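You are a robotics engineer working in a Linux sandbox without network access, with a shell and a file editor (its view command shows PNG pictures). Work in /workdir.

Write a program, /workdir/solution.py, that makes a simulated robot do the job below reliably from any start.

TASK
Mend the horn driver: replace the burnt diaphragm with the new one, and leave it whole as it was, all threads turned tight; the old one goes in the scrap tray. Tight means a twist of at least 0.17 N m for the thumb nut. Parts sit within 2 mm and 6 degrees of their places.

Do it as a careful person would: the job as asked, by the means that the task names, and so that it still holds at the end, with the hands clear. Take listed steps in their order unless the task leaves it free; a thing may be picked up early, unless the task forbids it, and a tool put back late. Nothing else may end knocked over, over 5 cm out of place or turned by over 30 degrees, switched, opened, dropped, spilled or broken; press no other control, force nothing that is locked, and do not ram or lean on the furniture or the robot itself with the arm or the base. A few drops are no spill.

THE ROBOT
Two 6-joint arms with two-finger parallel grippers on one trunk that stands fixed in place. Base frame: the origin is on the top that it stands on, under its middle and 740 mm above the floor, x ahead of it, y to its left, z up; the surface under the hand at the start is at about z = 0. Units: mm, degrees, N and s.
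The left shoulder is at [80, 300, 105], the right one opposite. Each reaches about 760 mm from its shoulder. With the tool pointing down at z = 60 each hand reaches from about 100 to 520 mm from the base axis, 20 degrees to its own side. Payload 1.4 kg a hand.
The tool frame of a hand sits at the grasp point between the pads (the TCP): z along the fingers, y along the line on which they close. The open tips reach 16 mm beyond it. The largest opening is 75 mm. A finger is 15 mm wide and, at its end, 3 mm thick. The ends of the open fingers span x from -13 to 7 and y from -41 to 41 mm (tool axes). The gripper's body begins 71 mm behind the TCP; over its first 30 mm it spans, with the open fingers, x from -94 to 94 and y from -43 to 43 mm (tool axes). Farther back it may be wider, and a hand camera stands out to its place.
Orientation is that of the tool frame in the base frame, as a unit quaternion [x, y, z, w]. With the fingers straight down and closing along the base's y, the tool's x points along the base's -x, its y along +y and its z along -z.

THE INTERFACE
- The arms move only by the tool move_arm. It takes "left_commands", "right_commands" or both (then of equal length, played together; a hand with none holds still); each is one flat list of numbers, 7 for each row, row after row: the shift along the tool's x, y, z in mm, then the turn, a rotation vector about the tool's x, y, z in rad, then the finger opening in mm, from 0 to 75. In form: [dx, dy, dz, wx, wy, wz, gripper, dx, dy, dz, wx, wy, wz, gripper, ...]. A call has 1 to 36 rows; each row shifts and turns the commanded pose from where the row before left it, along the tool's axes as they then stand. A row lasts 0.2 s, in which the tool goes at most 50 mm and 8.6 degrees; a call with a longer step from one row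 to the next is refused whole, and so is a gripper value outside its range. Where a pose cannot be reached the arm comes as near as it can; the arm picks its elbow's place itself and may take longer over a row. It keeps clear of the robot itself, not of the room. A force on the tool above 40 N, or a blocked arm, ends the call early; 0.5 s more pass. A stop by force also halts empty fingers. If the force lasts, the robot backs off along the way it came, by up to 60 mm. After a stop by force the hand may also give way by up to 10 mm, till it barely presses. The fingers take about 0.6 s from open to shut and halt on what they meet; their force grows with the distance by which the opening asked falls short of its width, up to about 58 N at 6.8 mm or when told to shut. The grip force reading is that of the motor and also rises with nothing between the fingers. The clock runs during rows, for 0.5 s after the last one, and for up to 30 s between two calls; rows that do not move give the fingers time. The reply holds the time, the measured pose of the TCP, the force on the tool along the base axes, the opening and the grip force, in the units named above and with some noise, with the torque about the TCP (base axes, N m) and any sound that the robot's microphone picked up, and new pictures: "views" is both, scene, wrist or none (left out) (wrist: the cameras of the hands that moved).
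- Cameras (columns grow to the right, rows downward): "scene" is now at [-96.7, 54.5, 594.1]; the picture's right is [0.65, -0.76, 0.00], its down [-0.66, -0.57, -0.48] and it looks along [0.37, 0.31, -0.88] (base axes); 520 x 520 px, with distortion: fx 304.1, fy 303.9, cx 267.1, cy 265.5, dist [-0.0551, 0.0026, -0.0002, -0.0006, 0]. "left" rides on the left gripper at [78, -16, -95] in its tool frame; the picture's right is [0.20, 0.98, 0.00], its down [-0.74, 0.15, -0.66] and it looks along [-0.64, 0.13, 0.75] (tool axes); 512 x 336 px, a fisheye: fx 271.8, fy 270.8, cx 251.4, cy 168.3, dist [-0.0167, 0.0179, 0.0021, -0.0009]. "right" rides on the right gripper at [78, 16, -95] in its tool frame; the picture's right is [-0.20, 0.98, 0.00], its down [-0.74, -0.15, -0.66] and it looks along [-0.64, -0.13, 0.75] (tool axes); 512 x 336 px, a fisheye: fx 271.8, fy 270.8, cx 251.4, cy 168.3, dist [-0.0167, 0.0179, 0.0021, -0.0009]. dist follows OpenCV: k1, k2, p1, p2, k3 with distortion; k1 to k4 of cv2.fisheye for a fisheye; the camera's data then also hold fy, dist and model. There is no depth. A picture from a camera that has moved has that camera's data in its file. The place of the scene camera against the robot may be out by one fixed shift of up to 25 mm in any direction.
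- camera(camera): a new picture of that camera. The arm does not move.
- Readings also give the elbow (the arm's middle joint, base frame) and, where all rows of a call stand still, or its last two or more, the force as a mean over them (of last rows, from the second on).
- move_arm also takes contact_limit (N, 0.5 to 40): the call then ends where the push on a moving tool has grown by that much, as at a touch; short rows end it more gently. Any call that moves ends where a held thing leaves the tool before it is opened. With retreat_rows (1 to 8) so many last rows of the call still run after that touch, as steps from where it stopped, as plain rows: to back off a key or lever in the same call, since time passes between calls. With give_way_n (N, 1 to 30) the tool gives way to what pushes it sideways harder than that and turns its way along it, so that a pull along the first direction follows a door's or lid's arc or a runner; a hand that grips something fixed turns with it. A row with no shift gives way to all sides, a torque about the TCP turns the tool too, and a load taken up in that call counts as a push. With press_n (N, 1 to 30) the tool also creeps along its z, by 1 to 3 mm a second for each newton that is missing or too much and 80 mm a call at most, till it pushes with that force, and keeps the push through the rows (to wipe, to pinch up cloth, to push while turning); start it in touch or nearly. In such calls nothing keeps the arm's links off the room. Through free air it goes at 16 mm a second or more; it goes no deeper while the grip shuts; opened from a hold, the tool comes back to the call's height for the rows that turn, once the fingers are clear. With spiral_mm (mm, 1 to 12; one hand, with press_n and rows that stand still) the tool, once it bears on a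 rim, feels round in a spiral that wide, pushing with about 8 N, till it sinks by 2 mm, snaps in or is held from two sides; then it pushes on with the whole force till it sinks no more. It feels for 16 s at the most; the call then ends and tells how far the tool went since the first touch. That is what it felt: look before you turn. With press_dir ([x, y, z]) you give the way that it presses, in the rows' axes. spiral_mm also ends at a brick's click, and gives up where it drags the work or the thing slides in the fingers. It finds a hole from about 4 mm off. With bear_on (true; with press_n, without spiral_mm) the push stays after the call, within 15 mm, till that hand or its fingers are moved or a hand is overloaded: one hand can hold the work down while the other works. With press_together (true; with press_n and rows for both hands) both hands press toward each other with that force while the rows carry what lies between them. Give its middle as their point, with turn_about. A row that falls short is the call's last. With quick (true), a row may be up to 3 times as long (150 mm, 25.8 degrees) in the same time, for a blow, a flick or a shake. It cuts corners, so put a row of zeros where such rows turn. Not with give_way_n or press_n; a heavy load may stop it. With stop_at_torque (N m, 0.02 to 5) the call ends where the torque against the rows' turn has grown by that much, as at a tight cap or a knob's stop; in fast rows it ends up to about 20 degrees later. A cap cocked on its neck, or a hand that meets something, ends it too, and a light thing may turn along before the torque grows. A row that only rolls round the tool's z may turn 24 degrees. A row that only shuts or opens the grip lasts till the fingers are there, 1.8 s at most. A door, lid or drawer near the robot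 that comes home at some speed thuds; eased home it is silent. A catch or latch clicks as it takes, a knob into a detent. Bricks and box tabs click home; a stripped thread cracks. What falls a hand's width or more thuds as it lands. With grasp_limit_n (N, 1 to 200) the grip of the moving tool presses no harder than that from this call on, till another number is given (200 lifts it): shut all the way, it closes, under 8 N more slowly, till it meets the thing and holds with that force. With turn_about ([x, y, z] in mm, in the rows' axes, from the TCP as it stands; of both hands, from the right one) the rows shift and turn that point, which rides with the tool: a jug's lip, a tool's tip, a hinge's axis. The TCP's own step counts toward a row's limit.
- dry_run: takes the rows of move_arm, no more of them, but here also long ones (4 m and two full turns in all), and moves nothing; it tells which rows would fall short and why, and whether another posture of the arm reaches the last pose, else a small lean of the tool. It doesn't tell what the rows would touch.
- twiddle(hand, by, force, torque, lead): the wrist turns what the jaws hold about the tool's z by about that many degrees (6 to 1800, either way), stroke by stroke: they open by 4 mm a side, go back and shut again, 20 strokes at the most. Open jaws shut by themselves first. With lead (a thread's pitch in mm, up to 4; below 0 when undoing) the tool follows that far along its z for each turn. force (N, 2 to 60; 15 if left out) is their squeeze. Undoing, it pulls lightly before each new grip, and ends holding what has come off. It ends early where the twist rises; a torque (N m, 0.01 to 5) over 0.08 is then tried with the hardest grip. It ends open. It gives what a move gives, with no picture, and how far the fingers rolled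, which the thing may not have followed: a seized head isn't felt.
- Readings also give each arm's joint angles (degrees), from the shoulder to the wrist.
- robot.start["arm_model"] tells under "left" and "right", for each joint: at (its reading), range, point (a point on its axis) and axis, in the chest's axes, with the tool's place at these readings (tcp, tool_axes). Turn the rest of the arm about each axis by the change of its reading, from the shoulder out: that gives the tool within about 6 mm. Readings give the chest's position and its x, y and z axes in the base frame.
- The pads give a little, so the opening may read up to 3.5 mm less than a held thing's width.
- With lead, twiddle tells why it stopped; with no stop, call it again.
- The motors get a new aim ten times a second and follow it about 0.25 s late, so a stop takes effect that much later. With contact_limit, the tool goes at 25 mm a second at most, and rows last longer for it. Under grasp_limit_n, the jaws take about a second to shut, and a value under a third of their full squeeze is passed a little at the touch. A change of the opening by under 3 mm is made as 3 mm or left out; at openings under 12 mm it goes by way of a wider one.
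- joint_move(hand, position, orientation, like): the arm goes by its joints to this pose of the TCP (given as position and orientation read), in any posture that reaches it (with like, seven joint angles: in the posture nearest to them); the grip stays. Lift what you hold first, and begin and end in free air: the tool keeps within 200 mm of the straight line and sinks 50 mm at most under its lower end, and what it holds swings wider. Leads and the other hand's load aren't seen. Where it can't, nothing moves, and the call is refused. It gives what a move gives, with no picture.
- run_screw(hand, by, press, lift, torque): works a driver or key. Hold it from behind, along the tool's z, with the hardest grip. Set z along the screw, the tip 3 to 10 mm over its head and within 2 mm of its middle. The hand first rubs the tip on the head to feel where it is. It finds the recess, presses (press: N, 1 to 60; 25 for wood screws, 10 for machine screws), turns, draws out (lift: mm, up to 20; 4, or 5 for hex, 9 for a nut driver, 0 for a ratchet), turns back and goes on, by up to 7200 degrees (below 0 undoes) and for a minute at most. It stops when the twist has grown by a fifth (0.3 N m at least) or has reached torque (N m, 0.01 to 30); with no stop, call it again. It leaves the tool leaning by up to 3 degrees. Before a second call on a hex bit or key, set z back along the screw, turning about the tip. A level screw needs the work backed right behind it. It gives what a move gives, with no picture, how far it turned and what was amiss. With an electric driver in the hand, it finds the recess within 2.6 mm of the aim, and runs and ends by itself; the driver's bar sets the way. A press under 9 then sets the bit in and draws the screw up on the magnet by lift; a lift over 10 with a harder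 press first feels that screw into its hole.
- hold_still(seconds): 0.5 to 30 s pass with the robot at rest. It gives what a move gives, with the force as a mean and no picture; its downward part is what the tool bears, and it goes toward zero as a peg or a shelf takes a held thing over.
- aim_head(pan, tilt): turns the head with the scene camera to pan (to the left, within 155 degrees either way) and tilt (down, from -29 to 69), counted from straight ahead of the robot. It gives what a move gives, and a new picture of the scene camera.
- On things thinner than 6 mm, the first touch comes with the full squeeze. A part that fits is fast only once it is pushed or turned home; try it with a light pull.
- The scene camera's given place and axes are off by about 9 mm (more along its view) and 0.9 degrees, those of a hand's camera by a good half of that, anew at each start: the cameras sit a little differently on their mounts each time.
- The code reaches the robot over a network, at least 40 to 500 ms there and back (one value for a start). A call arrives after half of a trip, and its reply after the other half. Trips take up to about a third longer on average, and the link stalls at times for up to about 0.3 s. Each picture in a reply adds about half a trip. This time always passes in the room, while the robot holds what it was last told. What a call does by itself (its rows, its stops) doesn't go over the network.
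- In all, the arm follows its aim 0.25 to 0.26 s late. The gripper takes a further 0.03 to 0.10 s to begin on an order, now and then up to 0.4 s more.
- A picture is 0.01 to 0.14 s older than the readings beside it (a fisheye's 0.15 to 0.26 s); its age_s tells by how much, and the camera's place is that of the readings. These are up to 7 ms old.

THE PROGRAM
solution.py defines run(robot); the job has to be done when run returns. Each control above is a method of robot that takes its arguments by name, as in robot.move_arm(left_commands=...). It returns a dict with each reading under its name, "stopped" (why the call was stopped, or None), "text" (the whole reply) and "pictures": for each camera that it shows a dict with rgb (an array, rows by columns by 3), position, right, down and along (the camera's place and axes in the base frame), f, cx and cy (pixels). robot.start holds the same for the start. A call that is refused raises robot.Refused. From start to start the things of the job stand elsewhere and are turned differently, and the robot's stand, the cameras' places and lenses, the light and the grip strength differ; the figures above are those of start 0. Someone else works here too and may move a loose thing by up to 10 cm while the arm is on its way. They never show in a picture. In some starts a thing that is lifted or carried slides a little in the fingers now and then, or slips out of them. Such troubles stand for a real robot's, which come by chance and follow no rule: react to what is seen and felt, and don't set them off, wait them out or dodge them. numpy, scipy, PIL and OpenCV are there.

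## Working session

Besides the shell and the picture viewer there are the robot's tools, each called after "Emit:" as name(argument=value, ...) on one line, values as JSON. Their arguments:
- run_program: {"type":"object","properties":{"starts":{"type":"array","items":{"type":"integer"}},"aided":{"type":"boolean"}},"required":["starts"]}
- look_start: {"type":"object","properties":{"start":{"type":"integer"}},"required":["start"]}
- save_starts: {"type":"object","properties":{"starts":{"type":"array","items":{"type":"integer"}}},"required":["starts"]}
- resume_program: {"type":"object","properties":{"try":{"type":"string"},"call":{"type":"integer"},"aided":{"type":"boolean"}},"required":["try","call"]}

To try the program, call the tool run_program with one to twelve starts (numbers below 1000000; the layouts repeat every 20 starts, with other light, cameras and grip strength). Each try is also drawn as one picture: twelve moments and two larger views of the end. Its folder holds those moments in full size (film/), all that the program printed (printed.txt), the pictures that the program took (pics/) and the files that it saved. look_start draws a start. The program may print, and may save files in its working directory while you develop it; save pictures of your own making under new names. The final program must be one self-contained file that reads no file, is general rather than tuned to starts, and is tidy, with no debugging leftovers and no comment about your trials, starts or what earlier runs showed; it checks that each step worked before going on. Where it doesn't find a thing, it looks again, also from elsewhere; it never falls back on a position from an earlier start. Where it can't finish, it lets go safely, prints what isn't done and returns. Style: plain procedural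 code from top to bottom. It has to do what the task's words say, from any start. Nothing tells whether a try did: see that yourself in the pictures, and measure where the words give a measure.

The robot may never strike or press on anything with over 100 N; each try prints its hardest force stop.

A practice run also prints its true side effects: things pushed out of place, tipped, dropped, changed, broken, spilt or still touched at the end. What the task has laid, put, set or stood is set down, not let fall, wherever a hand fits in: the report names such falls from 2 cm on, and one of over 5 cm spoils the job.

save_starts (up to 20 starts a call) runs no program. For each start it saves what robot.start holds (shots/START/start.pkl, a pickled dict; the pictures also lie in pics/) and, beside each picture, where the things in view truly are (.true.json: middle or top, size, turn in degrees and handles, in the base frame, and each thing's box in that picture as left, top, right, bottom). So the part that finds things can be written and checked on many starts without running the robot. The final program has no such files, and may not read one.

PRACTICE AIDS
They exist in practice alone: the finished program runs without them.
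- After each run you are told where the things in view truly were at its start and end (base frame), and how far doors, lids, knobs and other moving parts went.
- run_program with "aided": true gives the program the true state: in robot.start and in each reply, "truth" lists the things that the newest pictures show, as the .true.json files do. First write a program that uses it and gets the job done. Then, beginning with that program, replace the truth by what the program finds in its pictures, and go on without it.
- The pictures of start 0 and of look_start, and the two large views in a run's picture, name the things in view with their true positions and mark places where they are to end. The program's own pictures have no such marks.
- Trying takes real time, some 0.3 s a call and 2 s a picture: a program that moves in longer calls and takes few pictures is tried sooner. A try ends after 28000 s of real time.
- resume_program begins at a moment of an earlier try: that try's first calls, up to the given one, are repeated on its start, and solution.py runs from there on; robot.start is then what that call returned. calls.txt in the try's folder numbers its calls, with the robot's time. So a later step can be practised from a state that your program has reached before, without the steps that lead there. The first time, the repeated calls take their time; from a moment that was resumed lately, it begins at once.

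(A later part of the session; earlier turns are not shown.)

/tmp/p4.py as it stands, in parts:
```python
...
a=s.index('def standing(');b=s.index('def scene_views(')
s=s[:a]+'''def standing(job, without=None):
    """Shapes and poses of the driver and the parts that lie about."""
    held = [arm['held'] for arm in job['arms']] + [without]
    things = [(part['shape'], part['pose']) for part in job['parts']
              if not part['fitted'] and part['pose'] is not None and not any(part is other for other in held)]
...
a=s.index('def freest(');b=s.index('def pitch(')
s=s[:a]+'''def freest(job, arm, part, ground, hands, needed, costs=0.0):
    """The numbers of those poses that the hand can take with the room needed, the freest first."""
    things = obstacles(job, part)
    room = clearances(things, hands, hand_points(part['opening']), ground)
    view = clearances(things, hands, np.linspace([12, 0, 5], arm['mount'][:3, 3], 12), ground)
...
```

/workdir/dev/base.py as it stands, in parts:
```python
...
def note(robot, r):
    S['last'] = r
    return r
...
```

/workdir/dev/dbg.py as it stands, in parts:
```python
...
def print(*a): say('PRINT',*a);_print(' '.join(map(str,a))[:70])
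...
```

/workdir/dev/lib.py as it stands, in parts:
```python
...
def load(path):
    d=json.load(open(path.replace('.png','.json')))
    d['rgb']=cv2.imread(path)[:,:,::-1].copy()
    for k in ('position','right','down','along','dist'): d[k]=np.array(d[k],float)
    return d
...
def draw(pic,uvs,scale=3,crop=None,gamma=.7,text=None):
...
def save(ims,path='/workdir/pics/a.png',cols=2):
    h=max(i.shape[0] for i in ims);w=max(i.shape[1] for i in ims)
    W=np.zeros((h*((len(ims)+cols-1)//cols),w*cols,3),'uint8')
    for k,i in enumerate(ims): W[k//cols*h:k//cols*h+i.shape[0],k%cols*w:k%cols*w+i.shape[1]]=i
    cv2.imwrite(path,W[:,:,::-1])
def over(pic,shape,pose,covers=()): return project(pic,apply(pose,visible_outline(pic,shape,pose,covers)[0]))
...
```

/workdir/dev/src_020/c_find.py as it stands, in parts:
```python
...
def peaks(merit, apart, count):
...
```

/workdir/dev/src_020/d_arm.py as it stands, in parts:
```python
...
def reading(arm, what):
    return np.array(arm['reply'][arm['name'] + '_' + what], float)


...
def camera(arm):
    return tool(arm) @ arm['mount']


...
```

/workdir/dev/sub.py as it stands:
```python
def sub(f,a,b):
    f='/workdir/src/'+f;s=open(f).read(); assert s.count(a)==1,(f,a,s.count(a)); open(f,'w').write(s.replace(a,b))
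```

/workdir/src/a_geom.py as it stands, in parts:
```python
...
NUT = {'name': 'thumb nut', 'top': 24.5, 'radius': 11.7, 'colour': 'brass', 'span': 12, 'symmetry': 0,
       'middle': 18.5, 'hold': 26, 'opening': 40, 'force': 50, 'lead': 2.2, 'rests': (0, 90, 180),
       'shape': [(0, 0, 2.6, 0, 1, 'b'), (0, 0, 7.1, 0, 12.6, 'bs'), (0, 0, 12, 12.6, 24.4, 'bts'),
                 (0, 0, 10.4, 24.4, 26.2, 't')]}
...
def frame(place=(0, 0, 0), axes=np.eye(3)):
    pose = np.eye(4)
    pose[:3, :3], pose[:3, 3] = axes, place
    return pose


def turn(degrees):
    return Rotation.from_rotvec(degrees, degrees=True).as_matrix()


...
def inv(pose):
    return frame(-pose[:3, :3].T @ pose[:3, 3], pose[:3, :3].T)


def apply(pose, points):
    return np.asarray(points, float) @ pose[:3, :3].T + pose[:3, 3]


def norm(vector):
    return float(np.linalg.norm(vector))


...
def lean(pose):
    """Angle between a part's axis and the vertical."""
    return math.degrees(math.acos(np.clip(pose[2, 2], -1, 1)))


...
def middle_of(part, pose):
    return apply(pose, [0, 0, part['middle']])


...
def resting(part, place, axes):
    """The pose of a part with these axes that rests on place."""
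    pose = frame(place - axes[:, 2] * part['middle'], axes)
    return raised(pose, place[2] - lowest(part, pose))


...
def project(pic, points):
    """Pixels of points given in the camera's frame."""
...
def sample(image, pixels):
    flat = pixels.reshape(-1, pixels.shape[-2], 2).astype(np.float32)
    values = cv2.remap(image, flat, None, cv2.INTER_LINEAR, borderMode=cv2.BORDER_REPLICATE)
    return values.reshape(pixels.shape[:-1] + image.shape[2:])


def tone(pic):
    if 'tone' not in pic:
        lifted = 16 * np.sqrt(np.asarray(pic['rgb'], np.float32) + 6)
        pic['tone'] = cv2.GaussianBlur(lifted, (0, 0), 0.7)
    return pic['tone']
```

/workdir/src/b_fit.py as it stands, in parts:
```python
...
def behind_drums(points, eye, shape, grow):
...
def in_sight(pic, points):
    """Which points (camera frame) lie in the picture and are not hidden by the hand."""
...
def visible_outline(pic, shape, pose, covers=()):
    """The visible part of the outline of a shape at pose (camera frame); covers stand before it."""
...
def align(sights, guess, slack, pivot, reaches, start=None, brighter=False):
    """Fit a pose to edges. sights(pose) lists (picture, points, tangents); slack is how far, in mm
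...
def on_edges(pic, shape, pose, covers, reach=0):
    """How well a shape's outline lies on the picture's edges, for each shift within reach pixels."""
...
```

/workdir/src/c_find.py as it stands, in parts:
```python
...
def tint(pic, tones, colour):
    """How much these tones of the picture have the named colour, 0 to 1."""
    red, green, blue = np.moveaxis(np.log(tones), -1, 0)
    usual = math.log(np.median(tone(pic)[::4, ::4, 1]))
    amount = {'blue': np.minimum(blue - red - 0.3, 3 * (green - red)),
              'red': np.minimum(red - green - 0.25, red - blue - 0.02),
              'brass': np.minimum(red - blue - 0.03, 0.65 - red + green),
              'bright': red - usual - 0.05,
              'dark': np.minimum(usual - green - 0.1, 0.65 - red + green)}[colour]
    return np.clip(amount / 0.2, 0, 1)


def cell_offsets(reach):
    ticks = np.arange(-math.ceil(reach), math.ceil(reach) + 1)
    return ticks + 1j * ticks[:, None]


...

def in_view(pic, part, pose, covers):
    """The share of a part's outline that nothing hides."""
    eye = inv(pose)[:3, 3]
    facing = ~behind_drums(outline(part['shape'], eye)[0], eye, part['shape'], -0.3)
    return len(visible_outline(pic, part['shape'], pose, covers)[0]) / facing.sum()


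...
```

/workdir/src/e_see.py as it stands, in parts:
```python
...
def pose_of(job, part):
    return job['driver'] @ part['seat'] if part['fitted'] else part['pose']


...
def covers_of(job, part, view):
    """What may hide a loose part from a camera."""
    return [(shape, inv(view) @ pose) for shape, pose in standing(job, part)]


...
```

View /workdir/pics/a.png

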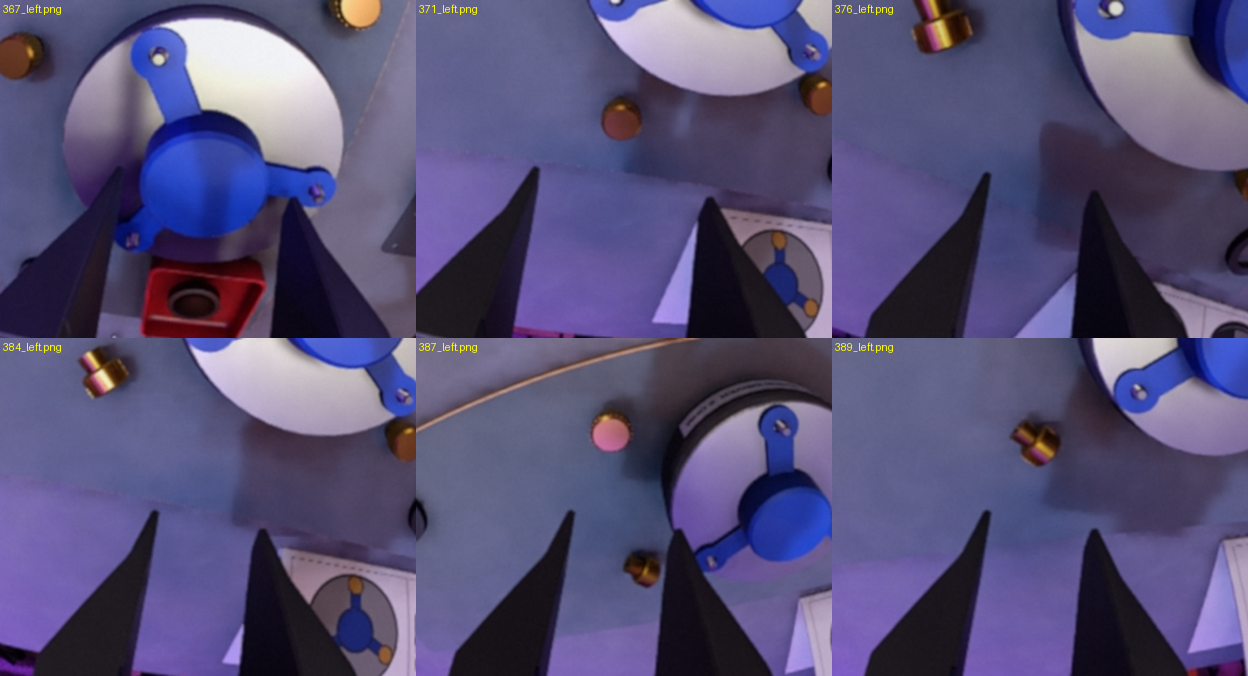

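```bash
cd /workdir
cat > dev/looks.py <<'E'
exec(open('/workdir/dev/lib.py').read())
def cases(pattern='021_*',name='thumb nut'):
    for d in sorted(glob.glob('/workdir/runs/'+pattern)):
        if not os.path.exists(d+'/looks.pkl'): continue
        L=pickle.load(open(d+'/looks.pkl','rb'));F=pickle.load(open(d+'/fits.pkl','rb'))
        for call,(blob,hand,k,middle,span,truth,res,cpu) in sorted(L.items()):
            job=pickle.loads(blob);part=job['parts'][k]
            if part['name']!=name: continue
            arm=[a for a in job['arms'] if a['name']==hand][0]
            pic=dict(F[call][0],mount=arm['mount'],width=float(reading(arm,'width')))
            yield dict(run=os.path.basename(d),call=call,job=job,arm=arm,part=part,pic=pic,middle=middle,span=span,truth=[t for t in truth if name.split()[-1] in t['name']],res=res,view=camera(arm))
E
cat > /tmp/d1.py <<'E'
exec(open('/workdir/dev/looks.py').read())
tiles=[];n=0;DATA=[]
for c in cases():
    for t in c['truth']:
        p=apply(inv(c['view']),np.array(t['centre']))
        if t['centre'][2]>83 and t['tilt']<5: continue
        if not in_sight(c['pic'],p[None])[0]: continue
        DATA.append((c['run'],c['call'],t,project(c['pic'],p),norm(p)))
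        if t['tilt']>5:
            u,v=project(c['pic'],p).astype(int);im=np.pad(c['pic']['rgb'],((40,40),(40,40),(0,0)))[v+4:v+76,u+4:u+76]
            im=cv2.resize((255*(im/255)**.7).astype('uint8'),None,fx=1.6,fy=1.6,interpolation=cv2.INTER_CUBIC)
            ok=c['res'] is not None and norm(middle_of(c['part'],c['res'])-t['centre'])<20
            cv2.putText(im,'%s %d'%(c['run'][-2:],c['call']),(2,10),0,.35,(255,255,0));cv2.putText(im,'t%d %s'%(t['tilt'],int(lean(c['res'])) if ok else '-'),(2,110),0,.35,(0,255,0));tiles.append(im)
print(len(DATA),len(tiles));save(tiles[:88],cols=11)
E
python3 /tmp/d1.py
```

```text
369 118
```

View /workdir/pics/a.png

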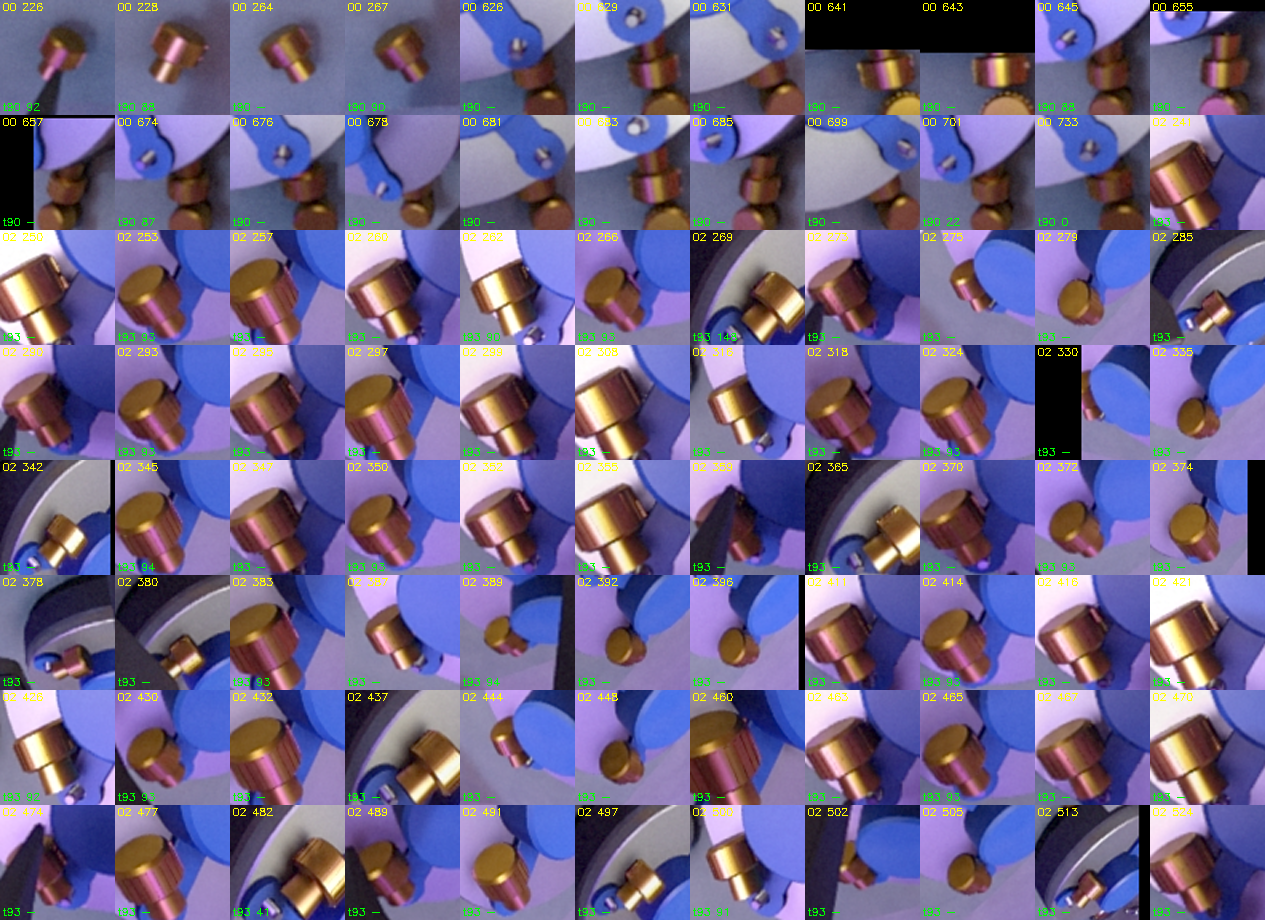

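```bash
cd /workdir && cat > /tmp/d2.py <<'E'
exec(open('/workdir/dev/looks.py').read())
import random;random.seed(1)
T=[]
for c in cases():
    for t in c['truth']:
        p=apply(inv(c['view']),np.array(t['centre']))
        if t['centre'][2]>83 and t['tilt']<5: continue
        if not in_sight(c['pic'],p[None])[0]: continue
        T.append((c['pic'],project(c['pic'],p),t['tilt']>5,c['run']))
S=[]
for r in sorted({t[3] for t in T}):
    for f in (True,False):
        q=[t for t in T if t[3]==r and t[2]==f];random.shuffle(q);S+=q[:3 if f else 2]
for s,n,u,v in ((49,366,327,162),(49,370,333,100),(49,375,157,80),(49,373,239,73),(50,376,181,25),(50,384,177,25),(50,387,270,177),(50,389,252,80),(49,220,240,155),(49,363,242,76)):
    S.append((load(f'runs/022_start{s}/pics/{n}_left.png'),np.array([u,v])))
tiles=[]
for pic,(u,v),*_ in S:
    u,v=int(u),int(v);cut=lambda im:cv2.resize(np.pad(im,((40,40),(40,40),(0,0)))[v+4:v+76,u+4:u+76],None,fx=1.5,fy=1.5)
    a=cut((255*(pic['rgb']/255)**.7).astype('uint8'));r,g,b=np.moveaxis(np.log(tone(pic)),-1,0)
    m=cut(np.repeat((255*tint(pic,tone(pic),'brass')).astype('uint8')[...,None],3,2))
    h=cut(np.repeat(np.clip(128+400*((r+g)/2-b),0,255).astype('uint8')[...,None],3,2))
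    tiles.append(np.hstack([a,m,h]))
print(len(tiles));save(tiles,cols=4)
E
python3 /tmp/d2.py
```

```text
34
```

View /workdir/pics/a.png

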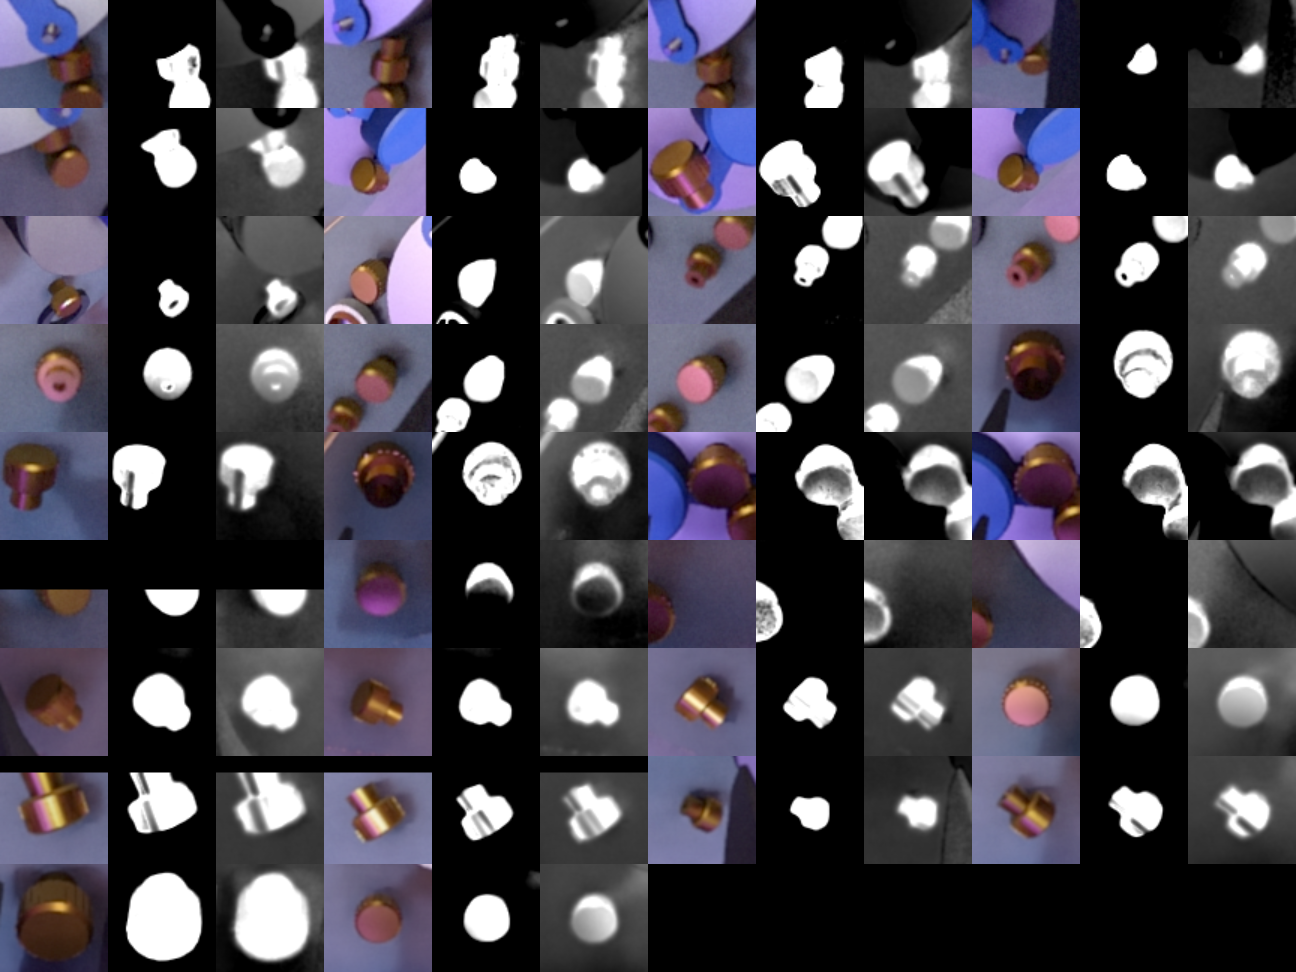

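```bash
cd /workdir && cp -r src dev/src_022 && python3 - <<'E'
exec(open('dev/sub.py').read())
sub('c_find.py',"""              'brass': np.minimum(red - blue - 0.03, 0.65 - red + green),""",
"""              'brass': np.minimum(2 * red - green - blue - 0.1, 0.65 - red + green),""")
sub('c_find.py','''def in_view(''','''def silhouettes(pic, poses, covers, reach):
    """Match a nut's silhouette to the brass in the picture, for poses (camera frame) that are all at one
    place. Gives how well each matches, 0 to 1, and that pose, shifted by up to reach mm."""
    middle = np.mean([apply(pose, [0, 0, 14]) for pose in poses], 0)
    across = np.cross([0, 1, 0], middle) / norm(np.cross([0, 1, 0], middle))
    cells, rim = cell_offsets(36 + reach / 0.6)[..., None] * 0.6, math.ceil(reach / 0.6)
    points = middle + cells.real * across + cells.imag * np.cross(middle / norm(middle), across)
    flat = points.reshape(-1, 3)
    seen = in_sight(pic, flat)
    for cover, where in covers:
        far = flat * (1.3 if cover == NUT['shape'] else 0.97)
        seen &= ~behind_drums(apply(inv(where), far), inv(where)[:3, 3], cover, 1.5)
    seen = seen.reshape(points.shape[:2]).astype(np.float32)
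    brass = seen * tint(pic, sample(tone(pic), project(pic, points)), 'brass').astype(np.float32)
    beyond, matches = 1.5 * points[rim:-rim, rim:-rim].reshape(-1, 3), []
    for pose in poses:
        inside = behind_drums(apply(inv(pose), beyond), inv(pose)[:3, 3], NUT['shape'][1:], 0)
        inside = inside.reshape(73, 73).astype(np.float32)
        near = cv2.dilate(inside, cv2.getStructuringElement(cv2.MORPH_ELLIPSE, (15, 15)))
        both, shown, around = (cv2.matchTemplate(image, mask, cv2.TM_CCORR)
                               for image, mask in ((brass, inside), (seen, inside), (brass, near)))
        ((v, u), merit), = peaks(2 * both / (0.8 * shown + 0.2 * inside.sum() + around), 1, 1)
        matches.append((merit, frame(points[v + 36, u + 36] - middle) @ pose))
    return matches


def in_view(''')
E
cat > /tmp/d3.py <<'E'
exec(open('/workdir/dev/looks.py').read())
import time
def nut_postures(place):
    for angle,step in ((0,360),(90,10),(180,360),(30,30),(60,30),(120,30),(150,30)):
        for way in range(0,360,step): yield resting(NUT,place,turn([0,0,way])@turn([0,angle,0]))
R=[];t0=time.time();seen=set()
for c in cases():
    job,view,pic=c['job'],c['view'],c['pic']
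    for t in c['truth']:
        p=apply(inv(view),np.array(t['centre']))
        if t['centre'][2]>83 and t['tilt']<5 or not in_sight(pic,p[None])[0] or norm(p)>270: continue
        key=(c['run'],tuple(t['centre']),tuple(np.round(p/12)))
        if key in seen: continue
        seen.add(key)
        me=min([n for n in job['nuts']],key=lambda n:norm(middle_of(n,pose_of(job,n))-t['centre']))
        if norm(middle_of(me,pose_of(job,me))-t['centre'])>14: me=c['part']
        covers=covers_of(job,me,view)
        M=silhouettes(pic,[inv(view)@q for q in nut_postures(np.r_[t['centre'][:2],t['foot_top_z'][0]])],covers,16)
        best={}
        for m,pose in M:
            k=int(round(lean(view@pose)/30)*30)
            if m>best.get(k,(0,))[0]: best[k]=(m,pose)
        if not best: continue
        row={}
        for k,(m,pose) in best.items():
            p2,sh=align(lambda q:[(pic,*visible_outline(pic,NUT['shape'],q,covers))],pose,[2,2,2,3,3,3],(0,0,14),(3,2,2))
            row[k]=(m,sh,float(on_edges(pic,NUT['shape'],pose,covers,2).max()),pose)
        R.append((c['run'],c['call'],t,row,in_view(pic,NUT,max(best.values(),key=lambda r:r[0])[1],covers),pic,covers,view))
print(len(R),time.time()-t0)
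for r in R: r[5].pop('edges',None);r[5].pop('tone',None)
pickle.dump(R,open('/tmp/R.pkl','wb'))
E
python3 /tmp/d3.py; cat > /tmp/d4.py <<'E'
import pickle,numpy as np,collections
R=pickle.load(open('/tmp/R.pkl','rb'))
for ws,we,pen in ((0,0,0),(0,0,.04),(.1,0,.04),(.2,0,.04),(.3,0,.06),(0,.02,.04),(0,.05,.06),(.1,.03,.06),(.1,.03,1)):
    C=collections.Counter();low=0
    for run,call,t,row,vis,*_ in R:
        if vis<.6: continue
        k=max(row,key=lambda k:row[k][0]+ws*row[k][1]+we*row[k][2]-pen*(k%90!=0))
        C[(int(round(t['tilt']/30)*30),k)]+=1;low+=row[k][0]<.8
    print(ws,we,pen,dict(sorted(C.items())),'low',low)
print(np.percentile([max(v[0] for v in r[3].values()) for r in R if r[4]>.6],[2,10,25,50,90]))
E
python3 /tmp/d4.py
```

```text
198 80.16053342819214
0 0 0 {(0, 0): 62, (0, 30): 23, (0, 60): 5, (0, 90): 12, (0, 120): 9, (0, 150): 6, (0, 180): 1, (90, 30): 3, (90, 60): 5, (90, 90): 30, (90, 120): 6, (90, 150): 18, (90, 180): 1, (180, 0): 3, (180, 60): 2, (180, 180): 2} low 14
0 0 0.04 {(0, 0): 99, (0, 90): 16, (0, 180): 3, (90, 0): 4, (90, 90): 56, (90, 180): 3, (180, 0): 3, (180, 180): 4} low 14
0.1 0 0.04 {(0, 0): 111, (0, 90): 7, (90, 0): 1, (90, 90): 62, (180, 0): 4, (180, 180): 3} low 14
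0.2 0 0.04 {(0, 0): 112, (0, 30): 1, (0, 90): 5, (90, 0): 1, (90, 60): 1, (90, 90): 59, (90, 150): 2, (180, 0): 5, (180, 180): 2} low 14
0.3 0 0.06 {(0, 0): 112, (0, 30): 1, (0, 90): 5, (90, 0): 3, (90, 60): 1, (90, 90): 58, (90, 150): 1, (180, 0): 5, (180, 180): 2} low 14
0 0.02 0.04 {(0, 0): 110, (0, 90): 8, (90, 0): 5, (90, 90): 58, (180, 0): 5, (180, 180): 2} low 14
0 0.05 0.06 {(0, 0): 112, (0, 30): 1, (0, 90): 5, (90, 0): 5, (90, 90): 58, (180, 0): 5, (180, 180): 2} low 14
0.1 0.03 0.06 {(0, 0): 112, (0, 30): 1, (0, 90): 5, (90, 0): 5, (90, 90): 58, (180, 0): 5, (180, 180): 2} low 14
0.1 0.03 1 {(0, 0): 112, (0, 90): 6, (90, 0): 5, (90, 90): 58, (180, 0): 5, (180, 180): 2} low 14
[0.62432964 0.83705075 0.91130373 0.94235566 0.96854782]
```

```bash
cd /workdir && cat > /tmp/d5.py <<'E'
exec(open('/workdir/dev/lib.py').read())
R=pickle.load(open('/tmp/R.pkl','rb'));tiles=[]
for run,call,t,row,vis,pic,covers,view in R:
    if vis<.6: continue
    k=max(row,key=lambda k:row[k][0]+.1*row[k][1]-.05*(k%90!=0));tr=int(round(t['tilt']/30)*30)
    if k!=tr or row[k][0]<.8:
        pose=row[k][3];u,v=project(pic,apply(pose,[0,0,14]));u=np.clip(u,34,478);v=np.clip(v,34,302)
        a=draw(pic,[(over(pic,NUT['shape'],pose,covers),(0,255,0))],2.2,(u-34,v-34,u+34,v+34));b=draw(pic,[],2.2,(u-34,v-34,u+34,v+34))
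        a=np.hstack([b,a]);ray=(view@pose)[:3,3]-view[:3,3]
        cv2.putText(a,'%s %d t%d>%d v%d'%(run[-2:],call,tr,k,np.degrees(np.arccos(-ray[2]/norm(ray)))),(2,10),0,.4,(255,255,0))
        cv2.putText(a,'%.2f/%.2f vs %.2f/%.2f'%(*row[k][:2],*row.get(tr,(0,0))[:2]),(2,144),0,.4,(255,255,0));tiles.append(a)
print(len(tiles));save(tiles[:24],cols=4)
E
python3 /tmp/d5.py
```

```text
19
```

View /workdir/pics/a.png

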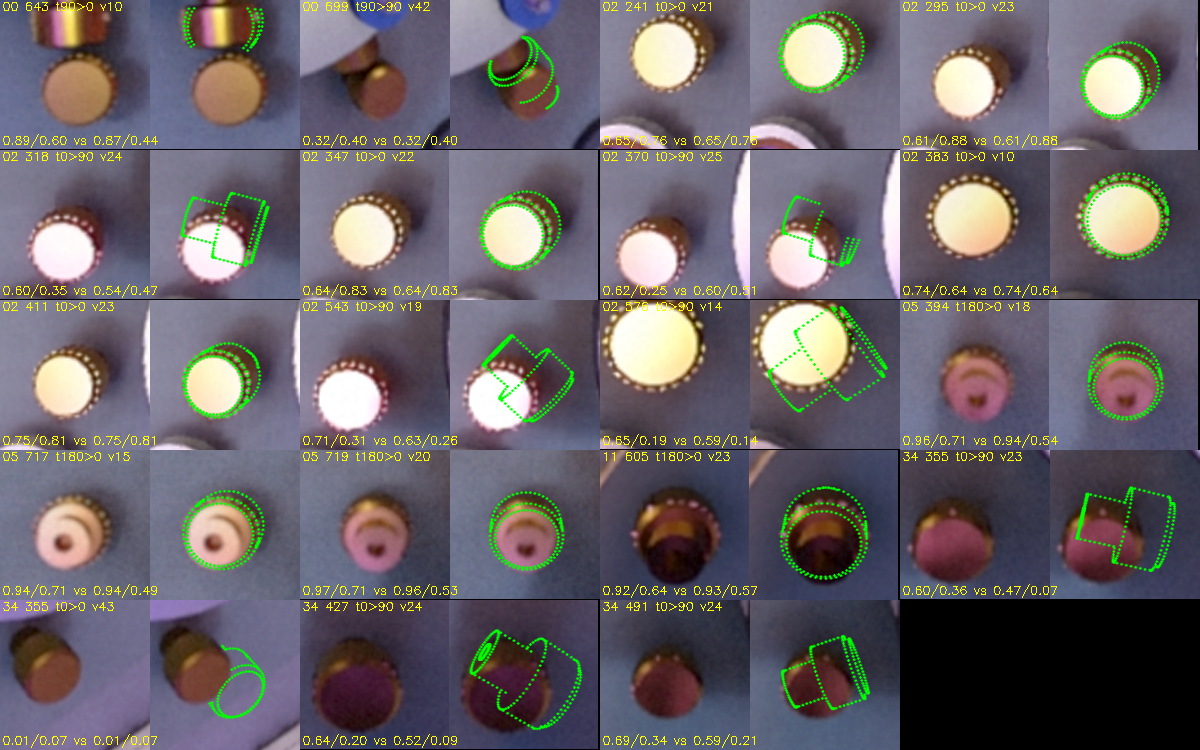

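```bash
cd /workdir && python3 - <<'E'
exec(open('dev/sub.py').read())
sub('c_find.py',"""    seen = seen.reshape(points.shape[:2]).astype(np.float32)
    brass = seen * tint(pic, sample(tone(pic), project(pic, points)), 'brass').astype(np.float32)
""","""    tones = sample(tone(pic), project(pic, points))
    brass, glare = tint(pic, tones, 'brass'), np.clip((tones[..., 0] - 235) / 15, 0, 1)
    seen = seen.reshape(brass.shape).astype(np.float32)
    brass, seen = seen * brass, seen * (1 - glare * (1 - brass))
""")
s=open('/tmp/d3.py').read()
s=s.replace("covers=covers_of(job,me,view)","covers=[(sh,w) for sh,w in covers_of(job,me,view) if not(sh==NUT['shape'] and norm(apply(view@w,[0,0,14])-t['centre'])<17)]")
s=s.replace("(30,30),(60,30),(120,30),(150,30)","(45,30),(135,30)")
open('/tmp/d3.py','w').write(s.replace('/30)*30','/45)*45'))
E
python3 /tmp/d3.py; cat > /tmp/d6.py <<'E'
exec(open('/workdir/dev/lib.py').read())
import collections
R=pickle.load(open('/tmp/R.pkl','rb'))
def rough(pic,pose,z=26.2,r=7.5):
    c=cell_offsets(8)*r/8;P=apply(pose,np.stack([c.real,c.imag,0*c.real+z],-1))
    L=np.log(sample(tone(pic),project(pic,P)));m=np.abs(c)<=r
    A=np.c_[np.ones(m.sum()),c.real[m],c.imag[m]];res=L[m]-A@np.linalg.lstsq(A,L[m],rcond=None)[0]
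    return float(np.sqrt((res**2).mean()))
D=collections.defaultdict(list)
for run,call,t,row,vis,pic,covers,view in R:
    if vis>.6 and 0 in row: D[int(round(t['tilt']/45)*45)].append(rough(pic,row[0][3]))
for k,v in D.items(): print(k,len(v),np.round(np.percentile(v,[0,10,50,75,90,95,100]),3))
for ws,wr,pen in ((0,1,.04),(.1,0,.05),(.1,.1,.05),(.1,.2,.05),(.05,.1,.05),(.2,.2,.06)):
    C=collections.Counter();low=[]
    for run,call,t,row,vis,pic,*_ in R:
        if vis<.6: continue
        k=max(row,key=lambda k:row[k][0]+ws*row[k][1]-pen*(k%90!=0)-(k==0)*wr*(np.clip((rough(pic,row[0][3])-.03)/.04,0,1)-.3))
        C[(int(round(t['tilt']/45)*45),k)]+=1
        if row[k][0]<.82: low.append(round(row[k][0],2))
    print(ws,wr,pen,dict(sorted(C.items())),'low',low)
E
python3 /tmp/d6.py
```

```text
198 50.570048570632935
0 117 [0.002 0.004 0.01  0.014 0.035 0.053 0.206]
90 60 [0.091 0.146 0.227 0.251 0.283 0.286 0.302]
180 7 [0.129 0.135 0.156 0.168 0.206 0.225 0.244]
0 1 0.04 {(0, 0): 109, (0, 45): 1, (0, 90): 7, (90, 90): 55, (90, 135): 1, (90, 180): 4, (180, 180): 7} low [0.37, 0.82, 0.79, 0.72, 0.79, 0.77, 0.81, 0.81, 0.8, 0.6, 0.01, 0.64, 0.69]
0.1 0 0.05 {(0, 0): 111, (0, 45): 1, (0, 90): 5, (90, 90): 59, (90, 135): 1, (180, 0): 4, (180, 180): 3} low [0.37, 0.82, 0.79, 0.72, 0.79, 0.77, 0.81, 0.81, 0.8, 0.6, 0.01, 0.64, 0.69]
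0.1 0.1 0.05 {(0, 0): 112, (0, 45): 1, (0, 90): 4, (90, 90): 59, (90, 135): 1, (180, 180): 7} low [0.37, 0.82, 0.79, 0.72, 0.79, 0.77, 0.81, 0.81, 0.8, 0.6, 0.01, 0.64, 0.69]
0.1 0.2 0.05 {(0, 0): 109, (0, 45): 1, (0, 90): 7, (90, 90): 59, (90, 135): 1, (180, 180): 7} low [0.37, 0.82, 0.79, 0.72, 0.79, 0.77, 0.81, 0.81, 0.8, 0.6, 0.01, 0.64, 0.69]
0.05 0.1 0.05 {(0, 0): 111, (0, 45): 1, (0, 90): 5, (90, 90): 59, (90, 180): 1, (180, 180): 7} low [0.32, 0.82, 0.79, 0.72, 0.79, 0.77, 0.81, 0.81, 0.8, 0.6, 0.01, 0.64, 0.69]
0.2 0.2 0.06 {(0, 0): 112, (0, 45): 1, (0, 90): 4, (90, 90): 60, (180, 180): 7} low [0.32, 0.82, 0.79, 0.72, 0.79, 0.77, 0.81, 0.81, 0.8, 0.6, 0.01, 0.64, 0.69]
```

```bash
cd /workdir && cat > /tmp/d5.py <<'E'
exec(open('/tmp/d6.py').read().split('D=coll')[0]);tiles=[]
for run,call,t,row,vis,pic,covers,view in R:
    if vis<.6: continue
    k=max(row,key=lambda k:row[k][0]+.15*row[k][1]-.05*(k%90!=0)-(k==0)*.1*(np.clip((rough(pic,row[0][3])-.05)/.05,0,1)-.3));tr=int(round(t['tilt']/45)*45)
    if k!=tr or row[k][0]<.82:
        pose=row[k][3];u,v=project(pic,apply(pose,[0,0,14]));u=np.clip(u,34,478);v=np.clip(v,34,302)
        a=draw(pic,[(over(pic,NUT['shape'],pose,covers),(0,255,0))],2.2,(u-34,v-34,u+34,v+34));m=dict(pic,rgb=np.repeat((255*tint(pic,tone(pic),'brass'))[...,None],3,2));b=draw(m,[],2.2,(u-34,v-34,u+34,v+34))
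        a=np.hstack([b,a]);ray=(view@pose)[:3,3]-view[:3,3]
        cv2.putText(a,'%s %d t%d>%d v%d'%(run[-2:],call,tr,k,np.degrees(np.arccos(-ray[2]/norm(ray)))),(2,10),0,.4,(255,255,0))
        cv2.putText(a,'%.2f/%.2f vs %.2f/%.2f'%(*row[k][:2],*row.get(tr,(0,0))[:2]),(2,144),0,.4,(255,255,0));tiles.append(a)
        if run[-2:]=='34': print(call,t['centre'],np.round((view@pose)[:3,3]),[np.round((view@w)[:3,3]) for s,w in covers])
print(len(tiles));save(tiles[:24],cols=4)
E
python3 /tmp/d5.py
```

```text
355 [286.0, -6.0, 29.0] [266. -34.  30.] [array([221.,  -7.,  14.]), array([384.,  44.,  14.]), array([256., 234.,  21.]), array([279.,  78.,  -0.])]
355 [396.0, 75.0, 29.0] [401.  55.  15.] [array([221.,  -7.,  14.]), array([384.,  44.,  14.]), array([256., 234.,  21.]), array([279.,  78.,  -0.])]
427 [396.0, 75.0, 29.0] [380.  48.  29.] [array([221.,  -7.,  14.]), array([256., 234.,  21.]), array([279.,  78.,   0.])]
491 [235.0, 17.0, 29.0] [219. -17.  32.] [array([256., 234.,  21.]), array([279.,  78.,   0.])]
14
```

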